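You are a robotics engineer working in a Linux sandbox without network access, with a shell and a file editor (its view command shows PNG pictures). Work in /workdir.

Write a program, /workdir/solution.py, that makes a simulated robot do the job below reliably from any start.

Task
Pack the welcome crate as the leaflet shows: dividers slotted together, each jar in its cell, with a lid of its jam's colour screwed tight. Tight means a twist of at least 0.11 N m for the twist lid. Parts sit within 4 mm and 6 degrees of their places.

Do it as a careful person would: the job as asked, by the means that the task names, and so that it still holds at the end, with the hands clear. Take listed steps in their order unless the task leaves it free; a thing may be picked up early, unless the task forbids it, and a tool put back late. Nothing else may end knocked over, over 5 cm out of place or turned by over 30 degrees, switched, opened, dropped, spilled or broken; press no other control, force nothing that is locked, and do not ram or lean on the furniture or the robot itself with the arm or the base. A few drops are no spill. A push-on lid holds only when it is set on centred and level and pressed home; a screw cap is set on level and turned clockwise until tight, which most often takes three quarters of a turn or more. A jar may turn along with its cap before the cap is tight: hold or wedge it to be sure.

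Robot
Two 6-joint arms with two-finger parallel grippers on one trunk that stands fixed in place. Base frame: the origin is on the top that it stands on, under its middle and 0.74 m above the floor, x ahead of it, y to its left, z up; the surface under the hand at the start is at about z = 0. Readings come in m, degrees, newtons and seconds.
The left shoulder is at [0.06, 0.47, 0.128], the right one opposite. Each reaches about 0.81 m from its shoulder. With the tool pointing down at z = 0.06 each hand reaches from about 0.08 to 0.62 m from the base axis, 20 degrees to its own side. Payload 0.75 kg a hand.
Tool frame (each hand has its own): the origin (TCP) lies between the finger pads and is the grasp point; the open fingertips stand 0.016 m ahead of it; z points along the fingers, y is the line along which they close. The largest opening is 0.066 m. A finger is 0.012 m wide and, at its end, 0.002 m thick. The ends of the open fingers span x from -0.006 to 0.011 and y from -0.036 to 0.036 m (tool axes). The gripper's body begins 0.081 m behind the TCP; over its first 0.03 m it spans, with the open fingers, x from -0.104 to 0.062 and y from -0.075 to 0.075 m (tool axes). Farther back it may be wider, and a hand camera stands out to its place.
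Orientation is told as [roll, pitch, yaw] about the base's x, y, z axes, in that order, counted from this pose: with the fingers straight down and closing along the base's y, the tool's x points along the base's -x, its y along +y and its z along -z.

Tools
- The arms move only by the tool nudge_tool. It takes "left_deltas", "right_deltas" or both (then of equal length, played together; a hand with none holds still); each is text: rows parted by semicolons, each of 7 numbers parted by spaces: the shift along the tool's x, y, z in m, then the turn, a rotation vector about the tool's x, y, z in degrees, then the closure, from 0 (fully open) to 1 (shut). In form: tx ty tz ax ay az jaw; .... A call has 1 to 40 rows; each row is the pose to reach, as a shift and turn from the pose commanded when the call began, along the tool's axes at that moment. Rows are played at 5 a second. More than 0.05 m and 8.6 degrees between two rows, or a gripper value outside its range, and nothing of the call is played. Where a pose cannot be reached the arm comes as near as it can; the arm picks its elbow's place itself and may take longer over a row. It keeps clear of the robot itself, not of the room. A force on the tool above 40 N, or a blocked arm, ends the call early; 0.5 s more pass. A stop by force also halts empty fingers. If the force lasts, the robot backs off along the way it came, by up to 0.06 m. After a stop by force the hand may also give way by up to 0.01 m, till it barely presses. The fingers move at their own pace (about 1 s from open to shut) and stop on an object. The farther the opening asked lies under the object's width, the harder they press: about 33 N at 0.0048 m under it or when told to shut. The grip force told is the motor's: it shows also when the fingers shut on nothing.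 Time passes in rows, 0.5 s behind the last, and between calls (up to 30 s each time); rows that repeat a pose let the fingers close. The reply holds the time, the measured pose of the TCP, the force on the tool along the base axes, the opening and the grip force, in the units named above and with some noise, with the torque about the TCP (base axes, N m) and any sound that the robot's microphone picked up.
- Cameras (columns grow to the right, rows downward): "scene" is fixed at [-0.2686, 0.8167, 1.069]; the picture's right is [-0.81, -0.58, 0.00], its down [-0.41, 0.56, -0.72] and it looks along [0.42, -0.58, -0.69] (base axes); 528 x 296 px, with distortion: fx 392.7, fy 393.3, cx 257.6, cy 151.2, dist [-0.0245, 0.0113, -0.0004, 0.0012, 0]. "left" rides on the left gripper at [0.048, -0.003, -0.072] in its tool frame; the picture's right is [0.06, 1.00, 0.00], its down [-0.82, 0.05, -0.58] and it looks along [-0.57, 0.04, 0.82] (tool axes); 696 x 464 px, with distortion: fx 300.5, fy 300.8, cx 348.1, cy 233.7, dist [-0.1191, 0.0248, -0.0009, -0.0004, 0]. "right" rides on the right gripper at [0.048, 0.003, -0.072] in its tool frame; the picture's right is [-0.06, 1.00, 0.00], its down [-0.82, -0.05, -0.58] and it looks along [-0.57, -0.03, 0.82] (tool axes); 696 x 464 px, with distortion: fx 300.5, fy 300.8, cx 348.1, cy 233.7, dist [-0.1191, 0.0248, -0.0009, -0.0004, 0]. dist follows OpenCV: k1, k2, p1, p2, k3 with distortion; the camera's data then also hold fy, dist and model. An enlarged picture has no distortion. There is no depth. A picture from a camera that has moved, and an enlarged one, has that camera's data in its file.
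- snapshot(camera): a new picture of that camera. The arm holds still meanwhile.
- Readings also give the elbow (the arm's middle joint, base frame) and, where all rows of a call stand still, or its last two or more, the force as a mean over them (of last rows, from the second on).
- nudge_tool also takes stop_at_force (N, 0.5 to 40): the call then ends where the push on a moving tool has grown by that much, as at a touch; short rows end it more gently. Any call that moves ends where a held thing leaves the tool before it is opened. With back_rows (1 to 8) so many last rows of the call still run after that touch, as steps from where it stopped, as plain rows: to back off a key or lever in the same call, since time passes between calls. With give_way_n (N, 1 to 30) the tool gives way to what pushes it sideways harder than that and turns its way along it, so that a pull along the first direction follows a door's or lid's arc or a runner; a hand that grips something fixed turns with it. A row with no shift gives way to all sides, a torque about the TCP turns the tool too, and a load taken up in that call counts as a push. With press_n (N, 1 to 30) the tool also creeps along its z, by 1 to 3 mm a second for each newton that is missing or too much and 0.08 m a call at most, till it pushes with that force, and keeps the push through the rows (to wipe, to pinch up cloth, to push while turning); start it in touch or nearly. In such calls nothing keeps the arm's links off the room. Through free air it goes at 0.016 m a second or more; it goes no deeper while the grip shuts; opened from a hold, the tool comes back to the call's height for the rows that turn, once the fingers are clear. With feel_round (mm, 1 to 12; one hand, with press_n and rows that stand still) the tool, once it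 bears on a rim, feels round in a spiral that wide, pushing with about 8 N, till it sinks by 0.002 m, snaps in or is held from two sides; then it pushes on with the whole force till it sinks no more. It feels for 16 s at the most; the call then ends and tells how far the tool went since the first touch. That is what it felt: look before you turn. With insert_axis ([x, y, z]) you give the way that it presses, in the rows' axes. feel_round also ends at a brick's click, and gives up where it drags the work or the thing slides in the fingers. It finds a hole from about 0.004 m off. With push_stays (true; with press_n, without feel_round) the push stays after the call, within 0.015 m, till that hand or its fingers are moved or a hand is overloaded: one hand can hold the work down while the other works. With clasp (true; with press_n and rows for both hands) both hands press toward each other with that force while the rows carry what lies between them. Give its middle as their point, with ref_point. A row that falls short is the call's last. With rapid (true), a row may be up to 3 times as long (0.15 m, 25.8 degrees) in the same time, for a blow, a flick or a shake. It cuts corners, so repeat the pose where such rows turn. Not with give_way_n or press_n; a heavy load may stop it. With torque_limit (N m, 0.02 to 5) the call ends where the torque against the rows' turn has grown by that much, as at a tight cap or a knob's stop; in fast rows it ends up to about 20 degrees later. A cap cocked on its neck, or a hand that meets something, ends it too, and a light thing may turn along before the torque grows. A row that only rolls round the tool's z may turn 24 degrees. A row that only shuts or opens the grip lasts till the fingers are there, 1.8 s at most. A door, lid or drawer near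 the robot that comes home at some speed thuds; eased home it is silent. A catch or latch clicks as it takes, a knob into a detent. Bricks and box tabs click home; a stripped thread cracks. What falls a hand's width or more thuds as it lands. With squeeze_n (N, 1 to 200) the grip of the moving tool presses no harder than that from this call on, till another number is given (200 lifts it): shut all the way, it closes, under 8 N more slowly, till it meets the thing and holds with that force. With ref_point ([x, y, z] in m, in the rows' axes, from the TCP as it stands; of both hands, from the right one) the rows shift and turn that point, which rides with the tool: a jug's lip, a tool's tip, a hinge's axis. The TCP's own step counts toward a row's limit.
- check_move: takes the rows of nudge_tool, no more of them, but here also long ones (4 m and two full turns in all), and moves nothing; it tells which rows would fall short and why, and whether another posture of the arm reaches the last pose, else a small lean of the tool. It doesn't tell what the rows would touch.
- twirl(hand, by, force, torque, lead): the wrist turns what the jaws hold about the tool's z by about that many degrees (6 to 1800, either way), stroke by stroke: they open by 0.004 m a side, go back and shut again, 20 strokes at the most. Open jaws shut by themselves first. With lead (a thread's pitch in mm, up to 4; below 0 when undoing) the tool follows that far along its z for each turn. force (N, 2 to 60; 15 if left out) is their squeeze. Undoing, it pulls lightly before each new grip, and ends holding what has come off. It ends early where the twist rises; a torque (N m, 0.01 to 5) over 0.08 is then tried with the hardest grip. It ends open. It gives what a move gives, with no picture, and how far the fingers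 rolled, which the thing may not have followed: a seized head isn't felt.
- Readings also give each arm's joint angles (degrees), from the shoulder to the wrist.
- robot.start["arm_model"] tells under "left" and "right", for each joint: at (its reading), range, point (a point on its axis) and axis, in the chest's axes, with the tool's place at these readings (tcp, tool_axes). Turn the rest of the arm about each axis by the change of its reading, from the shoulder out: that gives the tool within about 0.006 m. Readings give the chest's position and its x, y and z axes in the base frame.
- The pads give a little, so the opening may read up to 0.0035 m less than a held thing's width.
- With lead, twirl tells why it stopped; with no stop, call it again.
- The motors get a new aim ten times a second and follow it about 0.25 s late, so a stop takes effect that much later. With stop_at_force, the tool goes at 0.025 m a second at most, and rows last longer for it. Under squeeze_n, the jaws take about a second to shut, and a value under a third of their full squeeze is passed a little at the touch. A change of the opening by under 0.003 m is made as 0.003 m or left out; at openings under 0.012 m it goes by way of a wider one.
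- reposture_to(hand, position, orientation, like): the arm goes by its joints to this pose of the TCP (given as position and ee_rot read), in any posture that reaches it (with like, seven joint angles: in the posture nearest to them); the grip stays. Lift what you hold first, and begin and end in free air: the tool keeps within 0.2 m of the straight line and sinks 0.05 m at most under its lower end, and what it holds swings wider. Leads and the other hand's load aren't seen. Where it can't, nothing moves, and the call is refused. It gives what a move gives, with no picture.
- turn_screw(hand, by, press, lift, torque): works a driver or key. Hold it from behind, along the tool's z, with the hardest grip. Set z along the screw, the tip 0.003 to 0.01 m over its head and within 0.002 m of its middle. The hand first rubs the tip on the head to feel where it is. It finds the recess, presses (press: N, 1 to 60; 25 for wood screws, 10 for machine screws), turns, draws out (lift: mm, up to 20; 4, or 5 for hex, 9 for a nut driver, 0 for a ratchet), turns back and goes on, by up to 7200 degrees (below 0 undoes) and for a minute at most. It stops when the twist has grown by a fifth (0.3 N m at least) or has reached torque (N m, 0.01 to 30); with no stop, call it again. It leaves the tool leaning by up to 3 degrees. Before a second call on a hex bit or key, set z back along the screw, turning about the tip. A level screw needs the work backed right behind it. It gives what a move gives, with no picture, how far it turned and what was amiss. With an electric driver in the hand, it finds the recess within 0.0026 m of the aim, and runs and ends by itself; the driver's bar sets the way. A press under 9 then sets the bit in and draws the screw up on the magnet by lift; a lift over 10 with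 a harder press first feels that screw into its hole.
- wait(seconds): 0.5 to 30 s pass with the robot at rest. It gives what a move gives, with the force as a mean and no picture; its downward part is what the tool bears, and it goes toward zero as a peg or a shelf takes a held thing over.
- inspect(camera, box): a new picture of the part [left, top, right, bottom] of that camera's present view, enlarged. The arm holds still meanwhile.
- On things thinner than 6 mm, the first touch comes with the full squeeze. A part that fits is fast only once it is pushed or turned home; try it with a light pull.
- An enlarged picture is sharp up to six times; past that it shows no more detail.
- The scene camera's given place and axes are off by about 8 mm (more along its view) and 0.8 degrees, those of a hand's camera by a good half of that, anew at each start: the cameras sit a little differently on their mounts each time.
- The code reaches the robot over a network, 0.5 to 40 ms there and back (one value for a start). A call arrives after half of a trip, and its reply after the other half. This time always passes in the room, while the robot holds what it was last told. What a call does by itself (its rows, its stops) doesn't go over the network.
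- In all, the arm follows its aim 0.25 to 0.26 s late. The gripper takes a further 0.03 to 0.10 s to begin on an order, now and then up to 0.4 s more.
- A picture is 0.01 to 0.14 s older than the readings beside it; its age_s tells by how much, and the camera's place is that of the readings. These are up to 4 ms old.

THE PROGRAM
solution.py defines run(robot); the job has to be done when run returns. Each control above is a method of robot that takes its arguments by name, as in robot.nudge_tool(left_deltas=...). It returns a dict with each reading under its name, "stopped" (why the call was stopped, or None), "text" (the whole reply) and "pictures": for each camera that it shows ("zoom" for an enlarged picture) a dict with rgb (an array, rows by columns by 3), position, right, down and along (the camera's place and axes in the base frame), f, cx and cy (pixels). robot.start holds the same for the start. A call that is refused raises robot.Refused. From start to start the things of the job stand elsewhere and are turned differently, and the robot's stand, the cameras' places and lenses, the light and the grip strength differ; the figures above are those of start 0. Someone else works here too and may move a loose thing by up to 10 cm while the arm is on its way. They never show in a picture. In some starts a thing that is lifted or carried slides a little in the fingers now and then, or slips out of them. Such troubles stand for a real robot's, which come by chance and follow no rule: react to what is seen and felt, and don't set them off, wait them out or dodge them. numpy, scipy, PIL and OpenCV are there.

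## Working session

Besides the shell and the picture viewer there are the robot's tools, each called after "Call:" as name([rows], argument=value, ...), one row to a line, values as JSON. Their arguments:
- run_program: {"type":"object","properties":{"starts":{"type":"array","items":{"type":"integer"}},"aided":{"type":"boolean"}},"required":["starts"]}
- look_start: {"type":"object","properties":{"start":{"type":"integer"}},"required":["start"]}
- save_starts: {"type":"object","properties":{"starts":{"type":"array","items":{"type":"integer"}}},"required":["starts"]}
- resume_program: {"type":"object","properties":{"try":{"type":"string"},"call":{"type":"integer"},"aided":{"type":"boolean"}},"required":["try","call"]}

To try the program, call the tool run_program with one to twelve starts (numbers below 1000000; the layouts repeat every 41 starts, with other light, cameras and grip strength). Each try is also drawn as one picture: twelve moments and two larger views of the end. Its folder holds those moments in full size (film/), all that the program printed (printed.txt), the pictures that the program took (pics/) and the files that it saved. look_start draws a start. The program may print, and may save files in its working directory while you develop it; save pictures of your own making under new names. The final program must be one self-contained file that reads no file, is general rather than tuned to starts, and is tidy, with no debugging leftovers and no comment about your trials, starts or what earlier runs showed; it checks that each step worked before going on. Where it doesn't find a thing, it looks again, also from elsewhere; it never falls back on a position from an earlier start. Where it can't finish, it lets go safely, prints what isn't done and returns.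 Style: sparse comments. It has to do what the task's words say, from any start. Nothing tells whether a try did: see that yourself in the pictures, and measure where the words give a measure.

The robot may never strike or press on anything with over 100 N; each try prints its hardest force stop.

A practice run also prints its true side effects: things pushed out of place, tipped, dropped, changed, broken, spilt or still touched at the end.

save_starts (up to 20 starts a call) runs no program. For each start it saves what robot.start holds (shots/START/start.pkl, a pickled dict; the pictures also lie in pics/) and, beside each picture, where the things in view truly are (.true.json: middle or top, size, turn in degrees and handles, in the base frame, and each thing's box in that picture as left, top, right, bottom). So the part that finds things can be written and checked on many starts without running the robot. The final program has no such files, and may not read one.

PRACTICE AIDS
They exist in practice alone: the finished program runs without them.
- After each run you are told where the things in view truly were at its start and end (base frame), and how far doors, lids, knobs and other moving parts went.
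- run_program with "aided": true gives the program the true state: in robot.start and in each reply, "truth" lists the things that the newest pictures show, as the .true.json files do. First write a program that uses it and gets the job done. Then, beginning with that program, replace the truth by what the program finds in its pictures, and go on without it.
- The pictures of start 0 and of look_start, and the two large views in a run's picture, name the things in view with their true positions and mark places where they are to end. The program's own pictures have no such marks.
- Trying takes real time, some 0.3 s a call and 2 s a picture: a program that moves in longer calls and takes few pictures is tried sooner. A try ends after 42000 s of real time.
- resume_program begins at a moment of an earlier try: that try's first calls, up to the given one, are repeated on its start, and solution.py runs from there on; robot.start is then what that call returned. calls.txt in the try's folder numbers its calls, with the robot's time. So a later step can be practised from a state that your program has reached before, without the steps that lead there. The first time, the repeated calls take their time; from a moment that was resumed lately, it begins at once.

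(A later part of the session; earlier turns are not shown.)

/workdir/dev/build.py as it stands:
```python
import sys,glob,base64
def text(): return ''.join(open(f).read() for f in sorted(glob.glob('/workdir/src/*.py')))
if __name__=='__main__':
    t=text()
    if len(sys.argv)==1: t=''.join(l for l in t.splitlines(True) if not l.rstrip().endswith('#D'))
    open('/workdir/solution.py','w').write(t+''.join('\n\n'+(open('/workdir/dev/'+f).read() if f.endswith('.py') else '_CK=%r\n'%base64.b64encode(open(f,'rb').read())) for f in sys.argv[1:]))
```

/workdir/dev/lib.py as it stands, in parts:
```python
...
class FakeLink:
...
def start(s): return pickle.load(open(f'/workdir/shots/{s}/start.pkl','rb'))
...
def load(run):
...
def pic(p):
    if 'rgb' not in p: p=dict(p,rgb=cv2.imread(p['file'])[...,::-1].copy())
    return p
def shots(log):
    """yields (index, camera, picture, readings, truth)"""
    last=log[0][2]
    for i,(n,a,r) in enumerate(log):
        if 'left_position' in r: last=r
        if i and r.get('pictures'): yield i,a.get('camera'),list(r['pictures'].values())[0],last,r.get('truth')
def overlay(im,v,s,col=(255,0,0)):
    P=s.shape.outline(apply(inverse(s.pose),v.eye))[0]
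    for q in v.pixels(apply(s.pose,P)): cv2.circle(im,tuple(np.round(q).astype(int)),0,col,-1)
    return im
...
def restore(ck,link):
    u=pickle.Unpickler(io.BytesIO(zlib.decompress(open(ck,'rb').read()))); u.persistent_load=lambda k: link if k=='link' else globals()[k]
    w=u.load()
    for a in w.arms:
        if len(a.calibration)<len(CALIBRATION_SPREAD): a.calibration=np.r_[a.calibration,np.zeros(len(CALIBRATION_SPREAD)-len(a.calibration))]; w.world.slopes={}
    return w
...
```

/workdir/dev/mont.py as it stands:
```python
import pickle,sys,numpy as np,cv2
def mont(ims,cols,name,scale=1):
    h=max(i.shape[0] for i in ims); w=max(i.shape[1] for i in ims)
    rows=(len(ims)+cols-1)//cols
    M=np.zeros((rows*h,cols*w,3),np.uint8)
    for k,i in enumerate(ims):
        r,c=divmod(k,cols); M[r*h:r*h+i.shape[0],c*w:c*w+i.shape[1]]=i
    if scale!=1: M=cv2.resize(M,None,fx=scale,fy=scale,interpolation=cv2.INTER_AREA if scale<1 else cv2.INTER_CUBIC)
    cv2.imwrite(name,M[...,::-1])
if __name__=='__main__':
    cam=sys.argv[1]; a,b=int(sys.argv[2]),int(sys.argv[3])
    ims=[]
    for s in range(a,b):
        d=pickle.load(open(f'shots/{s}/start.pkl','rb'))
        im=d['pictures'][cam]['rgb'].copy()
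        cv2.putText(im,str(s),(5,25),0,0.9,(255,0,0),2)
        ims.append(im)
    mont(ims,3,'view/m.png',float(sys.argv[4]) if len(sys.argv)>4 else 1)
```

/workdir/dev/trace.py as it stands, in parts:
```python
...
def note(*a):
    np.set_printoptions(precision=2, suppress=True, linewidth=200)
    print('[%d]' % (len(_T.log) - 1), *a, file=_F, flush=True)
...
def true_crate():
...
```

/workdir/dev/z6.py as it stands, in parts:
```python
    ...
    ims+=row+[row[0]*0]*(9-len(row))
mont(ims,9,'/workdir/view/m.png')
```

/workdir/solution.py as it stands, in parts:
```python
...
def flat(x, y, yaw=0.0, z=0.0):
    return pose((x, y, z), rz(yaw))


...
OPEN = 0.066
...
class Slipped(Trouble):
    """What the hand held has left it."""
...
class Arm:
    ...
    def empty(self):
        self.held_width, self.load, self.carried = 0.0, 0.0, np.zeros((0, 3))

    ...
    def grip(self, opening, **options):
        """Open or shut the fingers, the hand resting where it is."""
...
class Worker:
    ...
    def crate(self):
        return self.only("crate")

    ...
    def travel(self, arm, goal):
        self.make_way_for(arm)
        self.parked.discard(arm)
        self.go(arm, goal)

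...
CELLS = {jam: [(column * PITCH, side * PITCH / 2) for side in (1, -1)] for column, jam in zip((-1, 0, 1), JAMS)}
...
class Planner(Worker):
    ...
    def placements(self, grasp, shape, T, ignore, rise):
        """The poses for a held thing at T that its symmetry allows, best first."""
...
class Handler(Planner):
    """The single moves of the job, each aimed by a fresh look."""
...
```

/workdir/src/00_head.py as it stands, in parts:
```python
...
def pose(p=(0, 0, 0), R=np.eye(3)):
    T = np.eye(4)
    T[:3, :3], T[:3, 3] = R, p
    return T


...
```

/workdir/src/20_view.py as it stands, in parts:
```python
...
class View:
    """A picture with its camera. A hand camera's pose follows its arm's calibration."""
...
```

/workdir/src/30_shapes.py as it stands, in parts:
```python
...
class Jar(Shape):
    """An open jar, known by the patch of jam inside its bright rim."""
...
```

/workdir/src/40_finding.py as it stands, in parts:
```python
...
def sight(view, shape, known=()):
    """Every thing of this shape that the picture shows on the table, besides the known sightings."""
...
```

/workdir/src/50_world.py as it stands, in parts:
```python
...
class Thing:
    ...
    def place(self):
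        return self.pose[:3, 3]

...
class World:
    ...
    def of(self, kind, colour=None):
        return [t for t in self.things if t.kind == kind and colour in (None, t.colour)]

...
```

```bash
cd /workdir; sed -n 335,360p runs/061_start228/calls.txt | cut -c1-160; cat runs/061_start228/printed.txt | head; ls runs/062_start46 runs/062_start213 | head -40; grep -n "" runs/061_start230/printed.txt | head -5
```

```text
335 452.3 s snapshot
336 453.1 s nudge_tool
337 453.8 s nudge_tool
338 454.5 s nudge_tool
339 455.4 s nudge_tool
340 456.4 s nudge_tool
341 457.9 s nudge_tool
342 458.9 s wait
343 460.0 s nudge_tool
344 463.5 s nudge_tool
345 465.2 s nudge_tool
346 465.9 s reposture_to
347 468.2 s nudge_tool
348 469.2 s wait
349 469.2 s snapshot
350 474.2 s nudge_tool
351 474.9 s reposture_to
352 480.6 s nudge_tool
353 481.6 s wait
354 481.7 s snapshot
355 488.2 s nudge_tool
356 489.0 s reposture_to
357 494.4 s nudge_tool
358 495.4 s wait
359 495.4 s snapshot
360 501.7 s nudge_tool
damson jar: it slipped out of the fingers
damson jar: it slipped out of the fingers
damson jar: not found on the table: damson jar
damson jar: not found on the table: damson jar
damson jar: not found on the table: damson jar
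damson jar: not found on the table: damson jar
damson jar: not found on the table: damson jar
damson jar: not found on the table: damson jar
damson jar: not found on the table: damson jar
damson jar: not found on the table: damson jar
runs/062_start213:
calls.txt
ck240.ck
drop_damson.pkl
drop_marmalade.pkl
film
film.png
log.pkl
notes.txt
pics
printed.txt
solution.py

runs/062_start46:
calls.txt
ck268.ck
drop_damson.pkl
drop_gooseberry.pkl
film
film.png
log.pkl
notes.txt
pics
printed.txt
solution.py
1:damson jar: it slipped out of the fingers
2:damson jar: there is no room to put the jar down
3:damson jar: there is no room to put the jar down
4:damson jar: there is no room to put the jar down
5:damson jar: there is no room to put the jar down
```

```bash
cd /workdir; cat > dev/r9.py <<'EOF'
_insert = Handler.insert_jar
def _dropping(w, cell):
    n = len(w.contents.jars)
    if n in _when:
        _when.remove(n)
        h = w.hold; arm = h.arm
        free = [c for c in sum(CELLS.values(), []) if c not in w.contents.jars]
        for _ in range(10):
            x, y = free[_rng.integers(len(free))] + _rng.uniform(-.02, .02, 2)
            P = w.placements(h, h.shape, w.crate.pose @ flat(x, y, 0, 0.09), [w.crate], 0)
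            if P: break
        w.travel(arm, P[0] @ h.local); arm.empty(); arm.grip(OPEN)
        note("DROPPED at", x, y)
        raise Slipped("dropped on purpose")
    return _insert(w, cell)
Handler.insert_jar = _dropping
_plain = run
def run(robot):
    global _rng, _when
    _rng = np.random.default_rng(int(robot.start['pictures']['left']['rgb'].sum()))
    _when = [int(_rng.integers(0, 2)), int(_rng.integers(2, 6))]
    _plain(robot)
    print(true_crate())
EOF
python dev/build.py r9.py trace.py && python -m py_compile solution.py && echo ok
```

```text
ok
```

Call:
run_program(starts=[46,213,228,230,554,219], aided=true)

```text
start 46: the program ran to its end; ended at 2218 s after 1373 calls; force stops 0; side effects: none; picture: runs/063_start46/film.png
truly, at the start (base frame, m): welcome crate middle [0.383, 0.032, 0.023], turned 169.0 degrees; long divider middle [0.49, -0.339, 0.027], turned -97.0 degrees; short divider middle [0.45, -0.334, 0.027], turned -97.0 degrees; short divider middle [0.411, -0.329, 0.027], turned -97.0 degrees; small damson jam jar middle [0.442, 0.168, 0.033], turned 149.0 degrees; small damson jam jar middle [0.287, 0.418, 0.033], turned 43.0 degrees; small gooseberry jam jar middle [0.214, 0.075, 0.033], turned 65.0 degrees; small gooseberry jam jar middle [0.229, 0.175, 0.033], turned 40.0 degrees; small marmalade jar middle [0.323, 0.291, 0.033], turned 60.0 degrees; small marmalade jar middle [0.058, 0.244, 0.033], turned -30.0 degrees; twist lid middle [0.237, -0.437, 0.006], turned -140.0 degrees; twist lid middle [0.263, -0.107, 0.006], turned -47.0 degrees; twist lid middle [0.112, -0.064, 0.006], turned -36.0 degrees; twist lid middle [0.461, -0.19, 0.006], turned -81.0 degrees; twist lid middle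 [0.28, -0.206, 0.006], turned 74.0 degrees; twist lid middle [0.317, -0.316, 0.006], turned -23.0 degrees
truly, at the end (base frame, m): welcome crate middle [0.273, 0.008, 0.023], turned 154.0 degrees; long divider middle [0.273, 0.008, 0.025], turned 154.0 degrees; short divider middle [0.245, 0.022, 0.025], turned -116.0 degrees; short divider middle [0.301, -0.006, 0.025], turned -116.0 degrees; small damson jam jar middle [0.205, 0.007, 0.039], turned 87.0 degrees; small damson jam jar middle [0.231, 0.065, 0.039], turned 163.0 degrees; small gooseberry jam jar middle [0.259, -0.019, 0.039], turned 41.0 degrees; small gooseberry jam jar middle [0.284, 0.036, 0.039], turned -31.0 degrees; small marmalade jar middle [0.341, 0.009, 0.039], turned 144.0 degrees; small marmalade jar middle [0.315, -0.047, 0.039], turned -26.0 degrees; twist lid middle [0.205, 0.007, 0.069], turned 132.0 degrees; twist lid middle [0.231, 0.065, 0.069], turned -166.0 degrees; twist lid middle [0.284, 0.036, 0.069], turned 166.0 degrees; twist lid middle [0.259, -0.019, 0.069], turned 164.0 degrees; twist lid middle [0.341, 0.009, 0.069], turned -55.0 degrees; twist lid middle [0.315, -0.047, 0.069], turned -162.0 degrees
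short divider: the divider did not go home
damson jar: it slipped out of the fingers
damson jar: it slipped out of the fingers
gooseberry jar: dropped on purpose
gooseberry jar: not found: gooseberry jar
marmalade jar: it slipped out of the fingers
The crate is packed.
TRUE der(0,0,25 y0) der(31,-0,25 y0) der(-31,0,25 y0) jar(61,31,39) jar(63,-33,39) jar(1,30,39) jar(2,-30,39) jar(-61,-31,39) jar(-62,31,39) lid(61,31,69) lid(63,-33,69) lid(2,-30,69) lid(1,30,69) lid(-61,-31,69) lid(-62,31,69)

start 213: the program ran to its end; ended at 2010 s after 1292 calls; force stops 0; side effects: none; picture: runs/063_start213/film.png
truly, at the start (base frame, m): welcome crate middle [0.285, -0.031, 0.023], turned -86.0 degrees; long divider middle [0.404, -0.311, 0.027], turned -119.0 degrees; short divider middle [0.369, -0.292, 0.027], turned -119.0 degrees; short divider middle [0.334, -0.272, 0.027], turned -119.0 degrees; small damson jam jar middle [0.379, 0.166, 0.033], turned 147.0 degrees; small damson jam jar middle [0.322, 0.403, 0.033], turned 62.0 degrees; small gooseberry jam jar middle [0.203, 0.379, 0.033], turned 43.0 degrees; small gooseberry jam jar middle [0.057, 0.273, 0.033], turned -125.0 degrees; small marmalade jar middle [0.424, 0.055, 0.033], turned 7.0 degrees; small marmalade jar middle [0.371, 0.297, 0.033], turned 158.0 degrees; twist lid middle [0.213, -0.236, 0.006], turned 50.0 degrees; twist lid middle [0.117, -0.151, 0.006], turned 109.0 degrees; twist lid middle [0.432, -0.07, 0.006], turned -99.0 degrees; twist lid middle [0.1, -0.07, 0.006], turned -168.0 degrees; twist lid middle [0.094, 0.133, 0.006], turned 106.0 degrees; twist lid middle [0.666, -0.248, 0.006], turned -141.0 degrees
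truly, at the end (base frame, m): welcome crate middle [0.281, -0.032, 0.023], turned -87.0 degrees; long divider middle [0.281, -0.033, 0.025], turned -86.0 degrees; short divider middle [0.283, -0.064, 0.025], turned -178.0 degrees; short divider middle [0.279, -0.001, 0.025], turned -176.0 degrees; small damson jam jar middle [0.316, -0.094, 0.039], turned -99.0 degrees; small damson jam jar middle [0.253, -0.098, 0.039], turned -155.0 degrees; small gooseberry jam jar middle [0.25, -0.033, 0.039], turned 135.0 degrees; small gooseberry jam jar middle [0.312, -0.029, 0.039], turned 11.0 degrees; small marmalade jar middle [0.309, 0.032, 0.039], turned -30.0 degrees; small marmalade jar middle [0.245, 0.029, 0.039], turned 95.0 degrees; twist lid middle [0.316, -0.094, 0.069], turned -102.0 degrees; twist lid middle [0.253, -0.098, 0.069], turned -51.0 degrees; twist lid middle [0.312, -0.029, 0.069], turned 98.0 degrees; twist lid middle [0.25, -0.033, 0.069], turned 49.0 degrees; twist lid middle [0.245, 0.029, 0.069], turned -45.0 degrees; twist lid middle [0.309, 0.032, 0.069], turned 63.0 degrees
damson jar: dropped on purpose
gooseberry jar: dropped on purpose
The crate is packed.
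TRUE der(1,-0,25 y1) der(32,0,25 y-1 t1) der(-31,-0,25 y1) jar(64,32,39) jar(64,-31,39) jar(-1,-31,39) jar(-1,31,39) jar(-62,31,39) jar(-63,-33,39) lid(64,32,69) lid(64,-31,69) lid(-1,31,69) lid(-1,-31,69) lid(-63,-33,69) lid(-62,31,69)

start 228: the program ran to its end; ended at 3268 s after 1495 calls; force stops 0; side effects: none; picture: runs/063_start228/film.png
truly, at the start (base frame, m): welcome crate middle [0.36, -0.057, 0.023], turned 42.0 degrees; long divider middle [0.529, -0.467, 0.027], turned -113.0 degrees; short divider middle [0.492, -0.451, 0.027], turned -113.0 degrees; short divider middle [0.455, -0.435, 0.027], turned -113.0 degrees; small damson jam jar middle [0.105, -0.237, 0.033], turned 16.0 degrees; small damson jam jar middle [0.158, 0.048, 0.033], turned 117.0 degrees; small gooseberry jam jar middle [0.175, -0.037, 0.033], turned 116.0 degrees; small gooseberry jam jar middle [0.14, 0.182, 0.033], turned 35.0 degrees; small marmalade jar middle [0.47, 0.125, 0.033], turned 19.0 degrees; small marmalade jar middle [0.256, 0.202, 0.033], turned -21.0 degrees; twist lid middle [0.373, -0.488, 0.006], turned 143.0 degrees; twist lid middle [0.242, -0.377, 0.006], turned 74.0 degrees; twist lid middle [0.127, -0.596, 0.006], turned 101.0 degrees; twist lid middle [0.391, -0.23, 0.006], turned -9.0 degrees; twist lid middle [0.265, -0.484, 0.006], turned 83.0 degrees; twist lid middle [0.364, -0.313, 0.006], turned 82.0 degrees
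truly, at the end (base frame, m): welcome crate middle [0.319, -0.052, 0.023], turned -2.0 degrees; long divider middle [0.319, -0.051, 0.025], turned 178.0 degrees; short divider middle [0.35, -0.053, 0.025], turned -92.0 degrees; short divider middle [0.288, -0.05, 0.025], turned -90.0 degrees; small damson jam jar middle [0.381, -0.023, 0.039], turned 120.0 degrees; small damson jam jar middle [0.259, -0.083, 0.058], turned 105.0 degrees; small gooseberry jam jar middle [0.175, -0.037, 0.033], turned 116.0 degrees; small gooseberry jam jar middle [0.14, 0.182, 0.033], turned 35.0 degrees; small marmalade jar middle [0.47, 0.125, 0.033], turned 19.0 degrees; small marmalade jar middle [0.256, 0.202, 0.033], turned -21.0 degrees; twist lid middle [0.373, -0.488, 0.006], turned 143.0 degrees; twist lid middle [0.242, -0.377, 0.006], turned 74.0 degrees; twist lid middle [0.391, -0.23, 0.006], turned -9.0 degrees; twist lid middle [0.265, -0.484, 0.006], turned 83.0 degrees; twist lid middle [0.364, -0.313, 0.006], turned 82.0 degrees; divider stand middle [0.491, -0.45, 0.01], turned -113.0 degrees
damson jar: dropped on purpose
damson jar: not found: damson jar
damson jar: not found: damson jar
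damson jar: not found: damson jar
damson jar: not found: damson jar
damson jar: not found: damson jar
damson jar: not found: damson jar
damson jar: not found: damson jar
damson jar: not found: damson jar
damson jar: not found: damson jar
Not done: damson jar, gooseberry jar, gooseberry jar, marmalade jar, marmalade jar, damson lid, damson lid, gooseberry lid, gooseberry lid, marmalade lid, marmalade lid, centring the jars
TRUE der(-0,1,25 y0) der(31,0,25 y0) der(-31,1,25 y2) jar(61,31,39) jar(-59,-33,58 t50)

start 230: the program ran to its end; ended at 2066 s after 1306 calls; force stops 0; side effects: none; picture: runs/063_start230/film.png
truly, at the start (base frame, m): welcome crate middle [0.323, 0.046, 0.023], turned -169.0 degrees; long divider middle [0.522, -0.258, 0.027], turned -102.0 degrees; short divider middle [0.483, -0.25, 0.027], turned -102.0 degrees; short divider middle [0.444, -0.241, 0.027], turned -102.0 degrees; small damson jam jar middle [0.248, 0.192, 0.033], turned -40.0 degrees; small damson jam jar middle [-0.035, 0.311, 0.033], turned -180.0 degrees; small gooseberry jam jar middle [-0.003, 0.23, 0.033], turned -120.0 degrees; small gooseberry jam jar middle [0.336, 0.277, 0.033], turned -88.0 degrees; small marmalade jar middle [0.344, 0.185, 0.033], turned -12.0 degrees; small marmalade jar middle [0.15, 0.078, 0.033], turned -17.0 degrees; twist lid middle [0.151, -0.091, 0.006], turned -99.0 degrees; twist lid middle [0.111, -0.202, 0.006], turned -65.0 degrees; twist lid middle [0.304, -0.224, 0.006], turned 83.0 degrees; twist lid middle [0.169, -0.304, 0.006], turned 69.0 degrees; twist lid middle [0.228, -0.175, 0.006], turned 65.0 degrees; twist lid middle [0.089, 0.18, 0.006], turned 126.0 degrees
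truly, at the end (base frame, m): welcome crate middle [0.282, -0.022, 0.023], turned -169.0 degrees; long divider middle [0.282, -0.022, 0.025], turned 11.0 degrees; short divider middle [0.313, -0.016, 0.025], turned -78.0 degrees; short divider middle [0.252, -0.027, 0.025], turned -78.0 degrees; small damson jam jar middle [0.337, 0.019, 0.039], turned -67.0 degrees; small damson jam jar middle [0.349, -0.043, 0.039], turned -117.0 degrees; small gooseberry jam jar middle [0.275, 0.008, 0.039], turned -98.0 degrees; small gooseberry jam jar middle [0.286, -0.053, 0.039], turned 75.0 degrees; small marmalade jar middle [0.226, -0.064, 0.039], turned 58.0 degrees; small marmalade jar middle [0.214, -0.001, 0.039], turned -131.0 degrees; twist lid middle [0.337, 0.019, 0.069], turned 25.0 degrees; twist lid middle [0.349, -0.043, 0.069], turned 110.0 degrees; twist lid middle [0.286, -0.053, 0.069], turned -51.0 degrees; twist lid middle [0.275, 0.008, 0.069], turned -84.0 degrees; twist lid middle [0.226, -0.064, 0.069], turned -102.0 degrees; twist lid middle [0.214, -0.001, 0.069], turned -12.0 degrees
damson jar: dropped on purpose
marmalade jar: dropped on purpose
marmalade jar: it slipped out of the fingers
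marmalade jar: it slipped out of the fingers
The crate is packed.
TRUE der(0,0,25 y0) der(-32,0,25 y1) der(30,-1,25 y1) jar(-62,-30,39) jar(-62,33,39) jar(1,-31,39) jar(2,31,39) jar(63,31,39) jar(63,-34,39) lid(-62,-30,69) lid(-62,33,69) lid(2,31,69) lid(1,-31,69) lid(63,31,69) lid(63,-34,69)

start 554: the program ran to its end; ended at 2189 s after 1380 calls; force stops 1, the hardest at 40 N; side effects: none; picture: runs/063_start554/film.png
truly, at the start (base frame, m): welcome crate middle [0.197, -0.046, 0.023], turned -12.0 degrees; long divider middle [0.525, -0.284, 0.027], turned -64.0 degrees; short divider middle [0.489, -0.302, 0.027], turned -64.0 degrees; short divider middle [0.453, -0.32, 0.027], turned -64.0 degrees; small damson jam jar middle [0.216, 0.138, 0.033], turned 139.0 degrees; small damson jam jar middle [0.319, 0.105, 0.033], turned 1.0 degrees; small gooseberry jam jar middle [0.083, 0.268, 0.033], turned -68.0 degrees; small gooseberry jam jar middle [0.266, 0.468, 0.033], turned 31.0 degrees; small marmalade jar middle [0.088, 0.139, 0.033], turned -68.0 degrees; small marmalade jar middle [0.277, 0.311, 0.033], turned 74.0 degrees; twist lid middle [0.187, -0.278, 0.006], turned 101.0 degrees; twist lid middle [0.315, -0.356, 0.006], turned 94.0 degrees; twist lid middle [0.404, -0.142, 0.006], turned 122.0 degrees; twist lid middle [0.266, -0.205, 0.006], turned -126.0 degrees; twist lid middle [0.188, -0.386, 0.006], turned -168.0 degrees; twist lid middle [0.048, -0.314, 0.006], turned 131.0 degrees
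truly, at the end (base frame, m): welcome crate middle [0.239, -0.051, 0.023], turned -13.0 degrees; long divider middle [0.239, -0.05, 0.025], turned -13.0 degrees; short divider middle [0.209, -0.044, 0.025], turned 74.0 degrees; short divider middle [0.27, -0.057, 0.025], turned -101.0 degrees; small damson jam jar middle [0.171, -0.067, 0.039], turned -165.0 degrees; small damson jam jar middle [0.186, -0.006, 0.039], turned 8.0 degrees; small gooseberry jam jar middle [0.233, -0.082, 0.039], turned 144.0 degrees; small gooseberry jam jar middle [0.248, -0.019, 0.039], turned 63.0 degrees; small marmalade jar middle [0.294, -0.094, 0.039], turned -141.0 degrees; small marmalade jar middle [0.307, -0.033, 0.039], turned -101.0 degrees; twist lid middle [0.171, -0.067, 0.069], turned -53.0 degrees; twist lid middle [0.186, -0.006, 0.069], turned 4.0 degrees; twist lid middle [0.233, -0.082, 0.069], turned -18.0 degrees; twist lid middle [0.248, -0.019, 0.069], turned 51.0 degrees; twist lid middle [0.307, -0.033, 0.069], turned 74.0 degrees; twist lid middle [0.294, -0.094, 0.069], turned -53.0 degrees
short divider: the divider did not go home
short divider: the divider did not go home
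damson jar: dropped on purpose
gooseberry jar: dropped on purpose
The crate is packed.
TRUE der(-0,1,25 y0) der(-31,0,25 y-3) der(32,1,25 y2) jar(-63,-31,39) jar(-62,32,39) jar(1,-32,39) jar(2,33,39) jar(63,-30,39) jar(62,33,39) lid(-63,-31,69) lid(-62,32,69) lid(1,-32,69) lid(2,33,69) lid(62,33,69) lid(63,-30,69)

start 219: the program ran to its end; ended at 1618 s after 839 calls; force stops 0; side effects: none; picture: runs/063_start219/film.png
truly, at the start (base frame, m): welcome crate middle [0.293, -0.031, 0.023], turned -82.0 degrees; long divider middle [0.416, -0.262, 0.027], turned -75.0 degrees; short divider middle [0.378, -0.273, 0.027], turned -75.0 degrees; short divider middle [0.339, -0.283, 0.027], turned -75.0 degrees; small damson jam jar middle [0.435, 0.05, 0.033], turned 91.0 degrees; small damson jam jar middle [0.427, 0.225, 0.033], turned 173.0 degrees; small gooseberry jam jar middle [0.285, 0.201, 0.033], turned -53.0 degrees; small gooseberry jam jar middle [0.178, 0.191, 0.033], turned 54.0 degrees; small marmalade jar middle [0.35, 0.375, 0.033], turned 143.0 degrees; small marmalade jar middle [0.107, 0.034, 0.033], turned -115.0 degrees; twist lid middle [0.132, -0.236, 0.006], turned 135.0 degrees; twist lid middle [0.61, -0.307, 0.006], turned -29.0 degrees; twist lid middle [0.159, -0.138, 0.006], turned 128.0 degrees; twist lid middle [0.218, -0.396, 0.006], turned 57.0 degrees; twist lid middle [0.231, -0.239, 0.006], turned -78.0 degrees; twist lid middle [0.339, -0.426, 0.006], turned 61.0 degrees
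truly, at the end (base frame, m): welcome crate middle [0.291, -0.034, 0.023], turned -83.0 degrees; long divider middle [0.29, -0.034, 0.025], turned -83.0 degrees; short divider middle [0.287, -0.003, 0.025], turned -171.0 degrees; short divider middle [0.294, -0.065, 0.025], turned -178.0 degrees; small damson jam jar middle [0.251, 0.025, 0.039], turned 67.0 degrees; small damson jam jar middle [0.314, 0.031, 0.039], turned 1.0 degrees; small gooseberry jam jar middle [0.285, 0.201, 0.033], turned -53.0 degrees; small gooseberry jam jar middle [0.312, -0.024, 0.061], turned -121.0 degrees; small marmalade jar middle [0.35, 0.375, 0.033], turned 143.0 degrees; small marmalade jar middle [0.107, 0.034, 0.033], turned -115.0 degrees; twist lid middle [0.132, -0.236, 0.006], turned 135.0 degrees; twist lid middle [0.61, -0.307, 0.006], turned -29.0 degrees; twist lid middle [0.159, -0.138, 0.006], turned 128.0 degrees; twist lid middle [0.218, -0.396, 0.006], turned 57.0 degrees; twist lid middle [0.231, -0.239, 0.006], turned -78.0 degrees; twist lid middle [0.339, -0.426, 0.006], turned 61.0 degrees
damson jar: dropped on purpose
damson jar: it slipped out of the fingers
gooseberry jar: dropped on purpose
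gooseberry jar: the gooseberry jar does not show where it was
gooseberry jar: the gooseberry jar does not show where it was
gooseberry jar: the gooseberry jar does not show where it was
gooseberry jar: the gooseberry jar does not show where it was
gooseberry jar: the gooseberry jar does not show where it was
gooseberry jar: the gooseberry jar does not show where it was
gooseberry jar: the gooseberry jar does not show where it was
gooseberry jar: the gooseberry jar does not show where it was
gooseberry jar: the gooseberry jar does not show where it was
Not done: gooseberry jar, gooseberry jar, marmalade jar, marmalade jar, damson lid, damson lid, gooseberry lid, gooseberry lid, marmalade lid, marmalade lid, centring the jars
TRUE der(-0,-1,25 y0 t1) der(-31,-0,25 y2 t2) der(31,-1,25 y-5) jar(-63,-33,39) jar(-62,31,39) jar(-7,22,61 t54)
```

```bash
cd /workdir; for s in 46 213 228 230 554 219; do echo "== $s"; grep -E "DROPPED|in crate|TROUBLE|LOST" runs/063_start$s/notes.txt | cut -c1-260 | head -24; done; grep -A14 "DROPPED" runs/063_start219/notes.txt | tail -16 | cut -c1-200
```

```text
== 46
[237] TROUBLE short divider the divider did not go home 
[357] TROUBLE damson jar it slipped out of the fingers 
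[384] TROUBLE damson jar it slipped out of the fingers 
[502] DROPPED at 0.05911309182899466 0.014015852955286946
[502] TROUBLE gooseberry jar dropped on purpose 
[640] in crate 7 False TRUE der(0,0,25 y0) der(31,1,25 y0) der(-31,0,25 y0) jar(63,30,39) jar(63,-33,39) jar(2,30,39) jar(-64,-33,58 t48)
[640] TROUBLE gooseberry jar not found: gooseberry jar 
[767] in crate 7 (array([64.44, 33.34, 60.24]), np.float64(48.6293490974599)) TRUE der(0,0,25 y0) der(31,1,25 y0) der(-31,0,25 y0) jar(63,30,39) jar(63,-33,39) jar(2,30,39) jar(-64,-33,58 t48)
[877] TROUBLE marmalade jar it slipped out of the fingers 
== 213
[260] DROPPED at 0.010540725528684229 0.013538547889007404
[260] TROUBLE damson jar dropped on purpose 
[402] in crate 8 (array([13.16, 13.32, 76.48]), np.float64(0.4539625650983803)) TRUE der(0,-0,25 y0) der(31,-0,25 y0) der(-31,1,25 y0 t2) jar(-13,-14,77)
[574] DROPPED at 0.05517445517011992 -0.037692372629570606
[574] TROUBLE gooseberry jar dropped on purpose 
[702] in crate 8 (array([ 55.93, -24.93,  55.52]), np.float64(45.54261594991476)) TRUE der(1,-0,25 y0) der(32,-0,25 y-1) der(-30,0,25 y-7) jar(63,32,39) jar(60,-31,39) jar(-56,25,58 t47) jar(3,30,39)
== 228
[320] DROPPED at 0.057802651943946695 0.01375198333118836
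[320] TROUBLE damson jar dropped on purpose 
[452] in crate 8 False TRUE der(-0,1,25 y0) der(31,0,25 y0) der(-31,1,25 y2) jar(61,31,39) jar(-59,-33,58 t50)
[452] TROUBLE damson jar not found: damson jar 
[583] in crate 8 False TRUE der(-0,1,25 y0) der(31,0,25 y0) der(-31,1,25 y2) jar(61,31,39) jar(-59,-33,58 t50)
[583] TROUBLE damson jar not found: damson jar 
[713] in crate 8 False TRUE der(-0,1,25 y0) der(31,0,25 y0) der(-31,1,25 y2) jar(61,31,39) jar(-59,-33,58 t50)
[713] TROUBLE damson jar not found: damson jar 
[841] in crate 8 False TRUE der(-0,1,25 y0) der(31,0,25 y0) der(-31,1,25 y2) jar(61,31,39) jar(-59,-33,58 t50)
[841] TROUBLE damson jar not found: damson jar 
[972] in crate 8 False TRUE der(-0,1,25 y0) der(31,0,25 y0) der(-31,1,25 y2) jar(61,31,39) jar(-59,-33,58 t50)
[972] TROUBLE damson jar not found: damson jar 
[1104] in crate 8 False TRUE der(-0,1,25 y0) der(31,0,25 y0) der(-31,1,25 y2) jar(61,31,39) jar(-59,-33,58 t50)
[1104] TROUBLE damson jar not found: damson jar 
[1233] in crate 8 False TRUE der(-0,1,25 y0) der(31,0,25 y0) der(-31,1,25 y2) jar(61,31,39) jar(-59,-33,58 t50)
[1233] TROUBLE damson jar not found: damson jar 
[1365] in crate 8 False TRUE der(-0,1,25 y0) der(31,0,25 y0) der(-31,1,25 y2) jar(61,31,39) jar(-59,-33,58 t50)
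[1365] TROUBLE damson jar not found: damson jar 
[1404] LOST jar marmalade [ 0.36 -0.29  0.  ]
[1493] in crate 8 False TRUE der(-0,1,25 y0) der(31,0,25 y0) der(-31,1,25 y2) jar(61,31,39) jar(-59,-33,58 t50)
[1493] TROUBLE damson jar not found: damson jar 
== 230
[314] DROPPED at 0.08076846213090552 -0.04382669688180792
[314] TROUBLE damson jar dropped on purpose 
[445] in crate 7 (array([ 80.63, -42.64,  79.23]), np.float64(1.1958149534713656)) TRUE der(0,1,25 y0) der(-30,1,25 y0) der(32,1,25 y-1) jar(-62,-33,39) jar(81,-43,79)
[599] DROPPED at 0.0757233971336358 -0.013663993595110075
[599] TROUBLE marmalade jar dropped on purpose 
[729] in crate 7 (array([ 52.66, -38.06,  62.23]), np.float64(52.493907277091274)) TRUE der(-1,0,25 y0 t1) der(-32,1,25 y0) der(31,0,25 y-4) jar(-62,-33,39) jar(-62,31,39) jar(-1,-31,39) jar(2,29,39) jar(53,-39,62 t52)
[811] TROUBLE marmalade jar it slipped out of the fingers 
[850] TROUBLE marmalade jar it slipped out of the fingers 
== 554
[186] TROUBLE short divider the divider did not go home 
[284] TROUBLE short divider the divider did not go home 
[413] DROPPED at 0.007984435422592764 0.02928390301929282
[413] TROUBLE damson jar dropped on purpose 
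[533] in crate 6 (array([-5.42, 33.33, 51.99]), np.float64(48.24270524132561)) TRUE der(0,-1,25 y0) der(-31,-1,25 y10) der(31,-1,25 y-8) jar(-63,-31,39) jar(-5,34,52 t49)
[662] DROPPED at -0.013999175672021882 0.0494278541035998
[662] TROUBLE gooseberry jar dropped on purpose 
[790] in crate 6 (array([12.95, 21.58, 60.01]), np.float64(50.73966598255555)) TRUE der(1,-1,25 y0) der(-30,-1,25 y-6) der(32,-1,25 y-6) jar(-63,-31,39) jar(-63,33,39) jar(-4,-34,39) jar(11,22,61 t53)
== 219
[272] DROPPED at -0.012933760241888775 -0.03403571578745441
[272] TROUBLE damson jar dropped on purpose 
[418] in crate 8 (array([ -5.23, -32.56,  37.94]), np.float64(0.4247009572100474)) TRUE der(0,1,25 y0) der(-31,1,25 y-6) der(31,1,25 y7) jar(-63,-32,39) jar(-6,-33,39)
[432] TROUBLE damson jar it slipped out of the fingers 
[579] in crate 8 (array([ -4.17, -32.43,  38.8 ]), np.float64(0.5995797194248225)) TRUE der(0,1,25 y0) der(-31,1,25 y-6) der(31,1,25 y7) jar(-63,-33,39) jar(-4,-32,39)
[665] DROPPED at 0.0017081127307943672 0.037271794111420745
[665] TROUBLE gooseberry jar dropped on purpose 
[668] TROUBLE gooseberry jar the gooseberry jar does not show where it was 
[671] TROUBLE gooseberry jar the gooseberry jar does not show where it was 
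[674] LOST jar gooseberry [0.26 0.19 0.  ]
[674] TROUBLE gooseberry jar the gooseberry jar does not show where it was 
[681] LOST jar marmalade [0.37 0.4  0.  ]
[741] TROUBLE gooseberry jar the gooseberry jar does not show where it was 
[745] TROUBLE gooseberry jar the gooseberry jar does not show where it was 
[749] LOST jar gooseberry [0.26 0.19 0.  ]
[749] TROUBLE gooseberry jar the gooseberry jar does not show where it was 
[830] TROUBLE gooseberry jar the gooseberry jar does not show where it was 
[833] TROUBLE gooseberry jar the gooseberry jar does not show where it was 
[837] LOST jar gooseberry [0.26 0.19 0.  ]
[837] TROUBLE gooseberry jar the gooseberry jar does not show where it was 
--
[665] DROPPED at 0.0017081127307943672 0.037271794111420745
[665] TROUBLE gooseberry jar dropped on purpose 
[665] ===== gooseberry jar t 1182.1
[665] stage [ 0.29 -0.04  0.  ] -82.97861828391903 [4.37] None
[668] poor fit jar 0.6129032258064516 1.0
[668] TROUBLE gooseberry jar the gooseberry jar does not show where it was 
[668] ===== gooseberry jar t 1191.3
[668] stage [ 0.29 -0.04  0.  ] -82.97861828391903 [4.37] None
[671] poor fit jar 0.0 1.0
[671] TROUBLE gooseberry jar the gooseberry jar does not show where it was 
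[671] ===== gooseberry jar t 1203.9
[671] stage [ 0.29 -0.04  0.  ] -82.97861828391903 [4.37] None
[674] poor fit jar 0.6451612903225806 1.0
[674] LOST jar gooseberry [0.26 0.19 0.  ]
[674] TROUBLE gooseberry jar the gooseberry jar does not show where it was 
```

```bash
cd /workdir; grep -vE "lower|settled|stage|search " runs/063_start219/notes.txt | cut -c1-220 | head -120
```

```text
[44] leaflet 0.9320425 [0.6  0.04] [array([ 0.17, -0.25]), array([0.17, 0.18])]
[44] ===== long divider t 73.3
[47] measure rack 1.00 0.59 [-0.    1.26 -0.52] -0.06948950227766819 doubt [0.22 0.38 0.05]
[51] measure rack 0.97 0.53 [-0.39  0.35 -0.38] -0.12047146354168788 doubt [0.22 0.45 0.04]
[56] grab divider right 0 [-0.17  0.44  0.32] width 5.3
[61] measure crate 1.00 0.26 [ 1.33  0.17 -0.62] 0.0568545800612707 doubt [0.99 7.94 0.12]
[64] measure crate 1.00 0.57 [ 0.7  -0.   -0.58] -0.04754537887985392 doubt [0.15 0.08 0.06]
[77] measure crate 1.00 0.13 [ 0.54  0.08 -0.34] 0.09965754791528815 doubt [1.   7.93 0.2 ]
[77] seat [2.59 0.03 3.64] F [3.3, 5.6, 16.8]
[80] ===== checking the last part t 144.2
[83] measure crate 1.00 0.86 [ 0.21  2.   -0.18] -0.07458475954590829 doubt [0.06 0.08 0.04]
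[95] pressed [0.   0.39 0.92] F [5.6, 12.2, 19.2] TRUE der(0,0,25 y1)
[99] measure crate 1.00 0.86 [ 0.35 -0.07 -0.49] 0.0003797520706399241 doubt [0.06 0.09 0.04]
[99] divider top 0.9078947368421053 [0.21 0.03 0.05]
[99] done TRUE der(1,-0,25 y1)
[99] ===== short divider t 170.4
[102] measure rack 1.00 0.58 [-0.15  0.28 -0.42] -0.11076299027227648 doubt [0.2  0.25 0.09]
[106] measure rack 1.00 0.53 [ 0.04  0.31 -0.12] -0.023799584181686144 doubt [0.2  0.22 0.07]
[111] grab divider right 0 [-0.04 -0.02 -0.37] width 5.3
[116] measure crate 1.00 0.26 [ 0.05 -0.41 -0.2 ] 0.032337342924955687 doubt [7.94 1.   0.14]
[119] measure crate 0.99 0.61 [ 0.24  0.09 -0.25] -0.011790219755410405 doubt [0.07 0.08 0.05]
[132] measure crate 1.00 0.06 [ 0.02 -0.89 -0.02] -0.18625924938887636 doubt [1.29 1.22 0.48]
[132] seat [ 0.91 -2.37  0.31] F [5.7, 9.5, 15.4]
[135] ===== checking the last part t 213.4
[139] measure crate 1.00 0.88 [ 1.13  0.68 -0.26] 0.03663795392291385 doubt [0.06 0.08 0.04]
[150] pressed [-0.57  0.37  0.77] F [7.4, 14.9, 18.2] TRUE der(-1,0,25 y0) der(-31,-1,25 y-1 t2)
[154] measure crate 1.00 0.87 [ 0.14  0.23 -0.25] -0.07871716891812076 doubt [0.06 0.08 0.04]
[154] divider top 0.9897959183673469 [ 0.04 -0.3  -0.29]
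[154] done TRUE der(0,0,25 y0) der(-30,-1,25 y-1)
[154] ===== short divider t 233.3
[158] measure rack 1.00 0.74 [-0.02  0.63 -0.73] -0.036388021021124546 doubt [0.2  0.53 0.1 ]
[162] measure rack 1.00 0.72 [ 0.1   0.62 -0.54] 0.02621062827937337 doubt [0.21 0.6  0.08]
[168] grab divider right 0 [-0.26  0.18 -0.62] width 5.3
[172] measure crate 1.00 0.26 [ 0.01 -0.12  0.09] 0.04956183070344883 doubt [7.93 1.02 0.13]
[175] measure crate 1.00 0.60 [-0.22  0.32 -0.17] 0.005104033752612112 doubt [0.07 0.08 0.04]
[190] measure crate 1.00 0.08 [ 0.09 -0.12  0.01] 0.25347115303753903 doubt [1.59 0.86 0.32]
[190] seat [ 0.95 -2.47 -0.72] F [3.3, 5.6, 17.4]
[193] ===== checking the last part t 278.5
[196] measure crate 0.99 0.86 [ 0.11  0.93 -0.18] -0.04454693892051647 doubt [0.06 0.09 0.04]
[206] pressed [-0.2   1.54  0.53] F [4.3, 7.0, 17.6] TRUE der(0,0,25 y1) der(-31,-0,25 y0 t2) der(31,0,25 y1 t3)
[210] measure crate 1.00 0.87 [ 0.4   0.17 -0.29] -0.019777732080003885 doubt [0.06 0.09 0.04]
[210] divider top 1.0 [ 0.06 -0.46 -0.12]
[210] done TRUE der(0,0,25 y1) der(-30,-0,25 y0) der(32,0,25 y1)
[210] ===== damson jar t 296.4
[215] measure jar 1.00 1.00 [ 0.52 -0.16  0.4 ] -7.055775513701318e-21 doubt [0.29 0.28 3.98]
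[219] measure jar 1.00 1.00 [ 0.02  0.05 -0.18] 1.26717003396853e-19 doubt [0.27 0.26 3.98]
[229] grab jar left 0 [-0.32  0.12 -1.27] width 41.5
[234] measure crate 0.99 0.61 [ 0.01  0.1  -0.17] -0.005436152798955336 doubt [0.14 0.07 0.06]
[248] measure crate 0.92 0.57 [-0.3   0.1  -0.56] -0.021446738013519616 doubt [0.11 0.05 0.05]
[248] seat [-1.16 -1.19  0.29] F [4.3, -11.7, 14.7]
[251] ===== checking the last part t 344.3
[254] measure crate 0.99 0.86 [ 0.25 -0.32 -0.3 ] -0.010094069647522819 doubt [0.07 0.08 0.05]
[254] done TRUE der(0,0,25 y1) der(-30,-0,25 y0) der(32,0,25 y1) jar(-62,-32,39)
[254] ===== damson jar t 349.2
[258] measure jar 1.00 1.00 [ 0.45  0.07 -0.3 ] -6.065686096423324e-20 doubt [0.28 0.25 3.98]
[262] measure jar 1.00 1.00 [ 0.11 -0.05 -0.09] 2.563291114403401e-20 doubt [0.28 0.25 3.98]
[268] grab jar left 0 [-0.02  0.43  0.62] width 41.8
[272] DROPPED at -0.012933760241888775 -0.03403571578745441
[272] TROUBLE damson jar dropped on purpose 
[272] ===== damson jar t 379.4
[418] in crate 8 (array([ -5.23, -32.56,  37.94]), np.float64(0.4247009572100474)) TRUE der(0,1,25 y0) der(-31,1,25 y-6) der(31,1,25 y7) jar(-63,-32,39) jar(-6,-33,39)
[422] measure crate 1.00 0.58 [ 0.07  0.51 -0.09] -0.04825910697155429 doubt [0.11 0.12 0.08]
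[426] measure crate 0.97 0.46 [ 0.52 -0.02  0.02] 0.0580029216146668 doubt [0.1  0.15 0.1 ]
[431] grab jar right 0 [0.52 0.3  0.39] width 43.5
[432] CUT ['stopped in row 6 (right hand): the held thing left the tool; the commanded pose is now the measured one'] [256.24 -33.23 139.07]
[432] TROUBLE damson jar it slipped out of the fingers 
[432] ===== damson jar t 732.7
[579] in crate 8 (array([ -4.17, -32.43,  38.8 ]), np.float64(0.5995797194248225)) TRUE der(0,1,25 y0) der(-31,1,25 y-6) der(31,1,25 y7) jar(-63,-33,39) jar(-4,-32,39)
[585] measure crate 1.00 0.67 [ 0.22  0.25 -0.05] 0.11780925398258169 doubt [0.12 0.23 0.07]
[589] measure crate 0.99 0.62 [ 0.14  0.17 -0.09] 0.02072110617692989 doubt [0.1  0.29 0.06]
[598] grab jar left 0 [-0.22 -0.13  0.55] width 42.5
[612] measure jar 1.00 1.00 [-0.6  -0.28 -0.02] 1.85318101130594e-15 doubt [0.27 0.26 3.98]
[616] measure jar 1.00 1.00 [-0.06  0.06  0.02] 5.754379459282537e-15 doubt [0.27 0.26 3.98]
[625] grab jar left 0 [-0.45  0.61 -0.41] width 41.5
[630] measure crate 1.00 0.51 [-0.35  0.13  0.42] 0.030361994853195302 doubt [0.12 0.07 0.06]
[642] measure crate 0.98 0.49 [0.14 0.32 0.08] 0.14138937917866906 doubt [0.1  0.05 0.05]
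[642] seat [0.26 0.1  0.19] F [7.7, -11.8, 12.0]
[645] ===== checking the last part t 1148.4
[648] measure crate 1.00 0.74 [-0.59  0.09  0.  ] -0.041787583123313994 doubt [0.07 0.09 0.05]
[648] done TRUE der(0,1,25 y0) der(-31,1,25 y-6) der(31,1,25 y7) jar(-63,-33,39) jar(-62,31,39)
[648] ===== gooseberry jar t 1153.3
[651] measure jar 1.00 1.00 [-0.08  0.32 -0.12] -7.511942355478727e-21 doubt [0.24 0.24 3.98]
[655] measure jar 1.00 1.00 [-0.17  0.27 -0.21] 2.7444063827327963e-20 doubt [0.24 0.24 3.98]
[661] grab jar left -10 [0.03 0.3  0.74] width 41.5
[665] DROPPED at 0.0017081127307943672 0.037271794111420745
[665] TROUBLE gooseberry jar dropped on purpose 
[665] ===== gooseberry jar t 1182.1
[668] poor fit jar 0.6129032258064516 1.0
[668] TROUBLE gooseberry jar the gooseberry jar does not show where it was 
[668] ===== gooseberry jar t 1191.3
[671] poor fit jar 0.0 1.0
[671] TROUBLE gooseberry jar the gooseberry jar does not show where it was 
[671] ===== gooseberry jar t 1203.9
[674] poor fit jar 0.6451612903225806 1.0
[674] LOST jar gooseberry [0.26 0.19 0.  ]
[674] TROUBLE gooseberry jar the gooseberry jar does not show where it was 
[674] ===== gooseberry jar t 1216.2
[681] LOST jar marmalade [0.37 0.4  0.  ]
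[741] poor fit jar 0.0 1.0
[741] TROUBLE gooseberry jar the gooseberry jar does not show where it was 
[741] ===== gooseberry jar t 1374.7
[745] poor fit jar 0.0 1.0
[745] TROUBLE gooseberry jar the gooseberry jar does not show where it was 
[745] ===== gooseberry jar t 1387.8
[749] poor fit jar 0.5769230769230769 1.0
[749] LOST jar gooseberry [0.26 0.19 0.  ]
[749] TROUBLE gooseberry jar the gooseberry jar does not show where it was 
[749] ===== gooseberry jar t 1401.7
[826] measure jar 0.71 1.00 [-3.15 -0.6  -0.58] 9.638035500903327e-19 doubt [0.44 0.32 3.98]
[830] poor fit jar 0.35714285714285715 1.0
[830] TROUBLE gooseberry jar the gooseberry jar does not show where it was 
[830] ===== gooseberry jar t 1588.2
[833] poor fit jar 0.0 1.0
[833] TROUBLE gooseberry jar the gooseberry jar does not show where it was 
[833] ===== gooseberry jar t 1600.9
[837] poor fit jar 0.0 1.0
[837] LOST jar gooseberry [0.26 0.19 0.  ]
[837] TROUBLE gooseberry jar the gooseberry jar does not show where it was 
```

```bash
cd /workdir; cat src/50_world.py; ls runs/063_start219/*.ck
```

```text
# ---------------------------------------------------------------- the table's things

class Thing:
    """Something that stands on the table, with the sightings of it at this place."""

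    def __init__(self, shape, T):
        self.shape, self.pose, self.sightings = shape, flat(*T[:2, 3], yaw_of(T)), []
        self.kind, self.colour = shape.kind, shape.colour
        self.anchor, self.missed, self.upturned = None, 0, False

    @property
    def place(self):
        return self.pose[:3, 3]

    def like(self, T):
        """A sighted pose, set level and turned to this thing's side of its symmetry."""
        return flat(*T[:2, 3], yaw_of(self.pose) - self.miss(T)[5])

    def miss(self, T):
        """The twist from a sighted pose to this thing's, as far as its symmetry lets one tell."""
        extra = yaw_of(T) - yaw_of(self.pose)
        extra -= wrap(extra, self.shape.period) if self.shape.period else 0
        return difference(self.pose @ flat(0, 0, extra), T)


class World:
    """Keeps the things' places and the arms' calibrations in agreement with all sightings."""

    def __init__(self, arms):
        self.arms, self.things, self.former, self.fingers = arms, [], [], []
        self.slopes = {}

    def of(self, kind, colour=None):
        return [t for t in self.things if t.kind == kind and colour in (None, t.colour)]

    def add(self, sighting, gate):
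        near = [t for t in self.of(sighting.shape.kind, sighting.shape.colour)
                if norm(t.miss(sighting.pose) * [1, 1, 0, 0, 0, 0.1]) < gate]
        if not near:
            before = [t for t in self.former if t.shape is sighting.shape and t.shape.period]
            near = [Thing(sighting.shape, before[-1].like(sighting.pose) if before else sighting.pose)]
            self.things += near
        thing = min(near, key=lambda t: apart(t.pose, sighting.pose))
        thing.sightings.append(sighting)
        return thing

    def drop_doubles(self):
        """There is one crate and one rack: keep the ones that were seen best."""
        for kind in ("crate", "rack"):
            for thing in sorted(self.of(kind), key=lambda t: -sum(s.agrees ** 4 for s in t.sightings))[1:]:
                self.things.remove(thing)

    def retire(self, thing):
        """The thing has left its place; what was seen of it still calibrates the arms."""
        self.things.remove(thing)
        self.former.append(thing)

    def move(self, thing, T):
        self.former.append(copy(thing))
        thing.pose, thing.anchor, thing.sightings = T, T, []

    def adjust(self, rounds=2):
        things = [t for t in self.things + self.former if t.sightings]
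        size = len(CALIBRATION_SPREAD)
        block = {arm: np.arange(size) + k * size for k, arm in enumerate(self.arms)}
        slopes = self.slopes
        for number in range(rounds):
            prior = np.r_[np.tile(CALIBRATION_SPREAD, len(self.arms)), np.ones(3 * len(things))] ** -2.0
            normal = np.diag(prior)
            pull = prior * np.r_[np.concatenate([a.calibration for a in self.arms]), np.zeros(3 * len(things))]
            softness = 4.0 * 3 ** (rounds - 1 - number)

            def include(sighting, miss, J, columns):
                rest = sighting.gain @ miss + sighting.rest
                sighting.error = norm(rest)
                weight = 1 / (1 + rest @ rest / softness ** 2)
                J = sighting.gain @ J
                normal[np.ix_(columns, columns)] += weight * J.T @ J
                pull[columns] += weight * J.T @ rest

            def carried(slope, lever):
                return -np.r_[slope[:3] + np.cross(slope[3:].T, lever).T, slope[3:]]

            cameras = {}
            for k, thing in enumerate(things):
                own = len(self.arms) * size + 3 * k + np.arange(3)
                if thing.anchor is not None:
                    weight = NEARBY[[0, 1, 5]] ** -2
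                    normal[own, own] += weight
                    pull[own] += weight * thing.miss(thing.anchor)[[0, 1, 5]]
                for s in thing.sightings:
                    key = s.arm, s.q.tobytes()
                    if key not in cameras:
                        cameras[key] = s.arm.camera_at(s.q)
                    if key not in slopes:
                        slopes[key] = s.arm.camera_slope(s.q)
                    T = cameras[key] @ s.relative
                    J = np.c_[carried(slopes[key], T[:3, 3] - cameras[key][:3, 3]),
                              np.eye(6)[:, [0, 1, 5]] * [1, 1, thing.shape.period > 0]]
                    include(s, thing.miss(T), J, np.r_[block[s.arm], own])
            for s in self.fingers:
                camera = s.arm.camera_on_hand()
                T = camera @ s.relative
                include(s, difference(np.eye(4), T), carried(np.eye(6), T[:3, 3] - camera[:3, 3]),
                        block[s.arm][MOUNT])
            step = -np.linalg.solve(normal, pull)
            for arm in self.arms:
                arm.calibration = arm.calibration + step[block[arm]]
            for thing, (x, y, yaw) in zip(things, step[len(self.arms) * size:].reshape(-1, 3)):
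                thing.pose = nudged(thing.pose, np.array([x, y, 0, 0, 0, yaw]))

    def see_fingers(self, arm, views):
        """Place the camera on the hand by the fingers, which stay dark in all pictures."""
        view = View(dict(views[0].picture, rgb=np.max([v.rgb for v in views], 0)))
        view.arm, view.q, view.camera = arm, None, arm.camera_on_hand()
        spread = np.array([5 * MM] * 3 + [0.5 * DEG] * 3)
        tries = [Sighting(view, Fingers(), np.eye(4), spread, 5 * MM, start=pose(np.array([x, y, 0]) * MM))
                 for x, y in product((-6, 0, 6), repeat=2)]
        best = max(tries, key=lambda s: s.agrees)
        if best.agrees > 0.7:
            self.fingers.append(best)
        return best.agrees > 0.7
runs/063_start219/ck154.ck
runs/063_start219/ck210.ck
runs/063_start219/ck254.ck
runs/063_start219/ck272.ck
runs/063_start219/ck432.ck
runs/063_start219/ck44.ck
runs/063_start219/ck648.ck
runs/063_start219/ck665.ck
runs/063_start219/ck668.ck
runs/063_start219/ck671.ck
runs/063_start219/ck674.ck
runs/063_start219/ck741.ck
runs/063_start219/ck745.ck
runs/063_start219/ck749.ck
runs/063_start219/ck830.ck
runs/063_start219/ck833.ck
runs/063_start219/ck99.ck
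```

```bash
cd /workdir/dev; cat > z8.py <<'EOF'
from lib import *
run='063_start219'; log=load(run); link=FakeLink(log[0][2]); w=restore(f'/workdir/runs/{run}/ck741.ck',link)
print([(t.kind,t.colour,t.place[:2],len(t.sightings)) for t in w.world.of('jar')])
ims=[]
for i,c,p,last,tr in shots(log):
    if 730<i<742 or 815<i<827:
        link.last=last; arm=[a for a in w.arms if a.name==c][0]; v=View(pic(p),arm); im=v.rgb.copy()
        for s in sight(v,Jar('gooseberry')):
            print(i,c,s.pose[:3,3],s.agrees,s.seen,s.score); overlay(im,v,s)
        cv2.putText(im,str(i),(5,25),0,.8,(255,0,0),2); ims.append(im)
mont(ims,3,'/workdir/view/m.png')
EOF
python z8.py
```

```text
[('jar', 'marmalade', array([0.35, 0.37]), 13), ('jar', 'gooseberry', array([0.28, 0.2 ]), 9), ('jar', 'marmalade', array([0.11, 0.03]), 17), ('jar', 'gooseberry', array([0.26, 0.19]), 1)]
738 left [0.26 0.19 0.01] 0.6744186046511628 0.7678571428571429 0.5118629336357117
741 left [ 0.29  0.2  -0.  ] 1.0 1.0 0.9913382530212402
822 left [0.26 0.19 0.01] 0.7142857142857143 0.75 0.5160596966743469
826 left [ 0.28  0.2  -0.  ] 0.9642857142857143 1.0 0.9853290915489197
```

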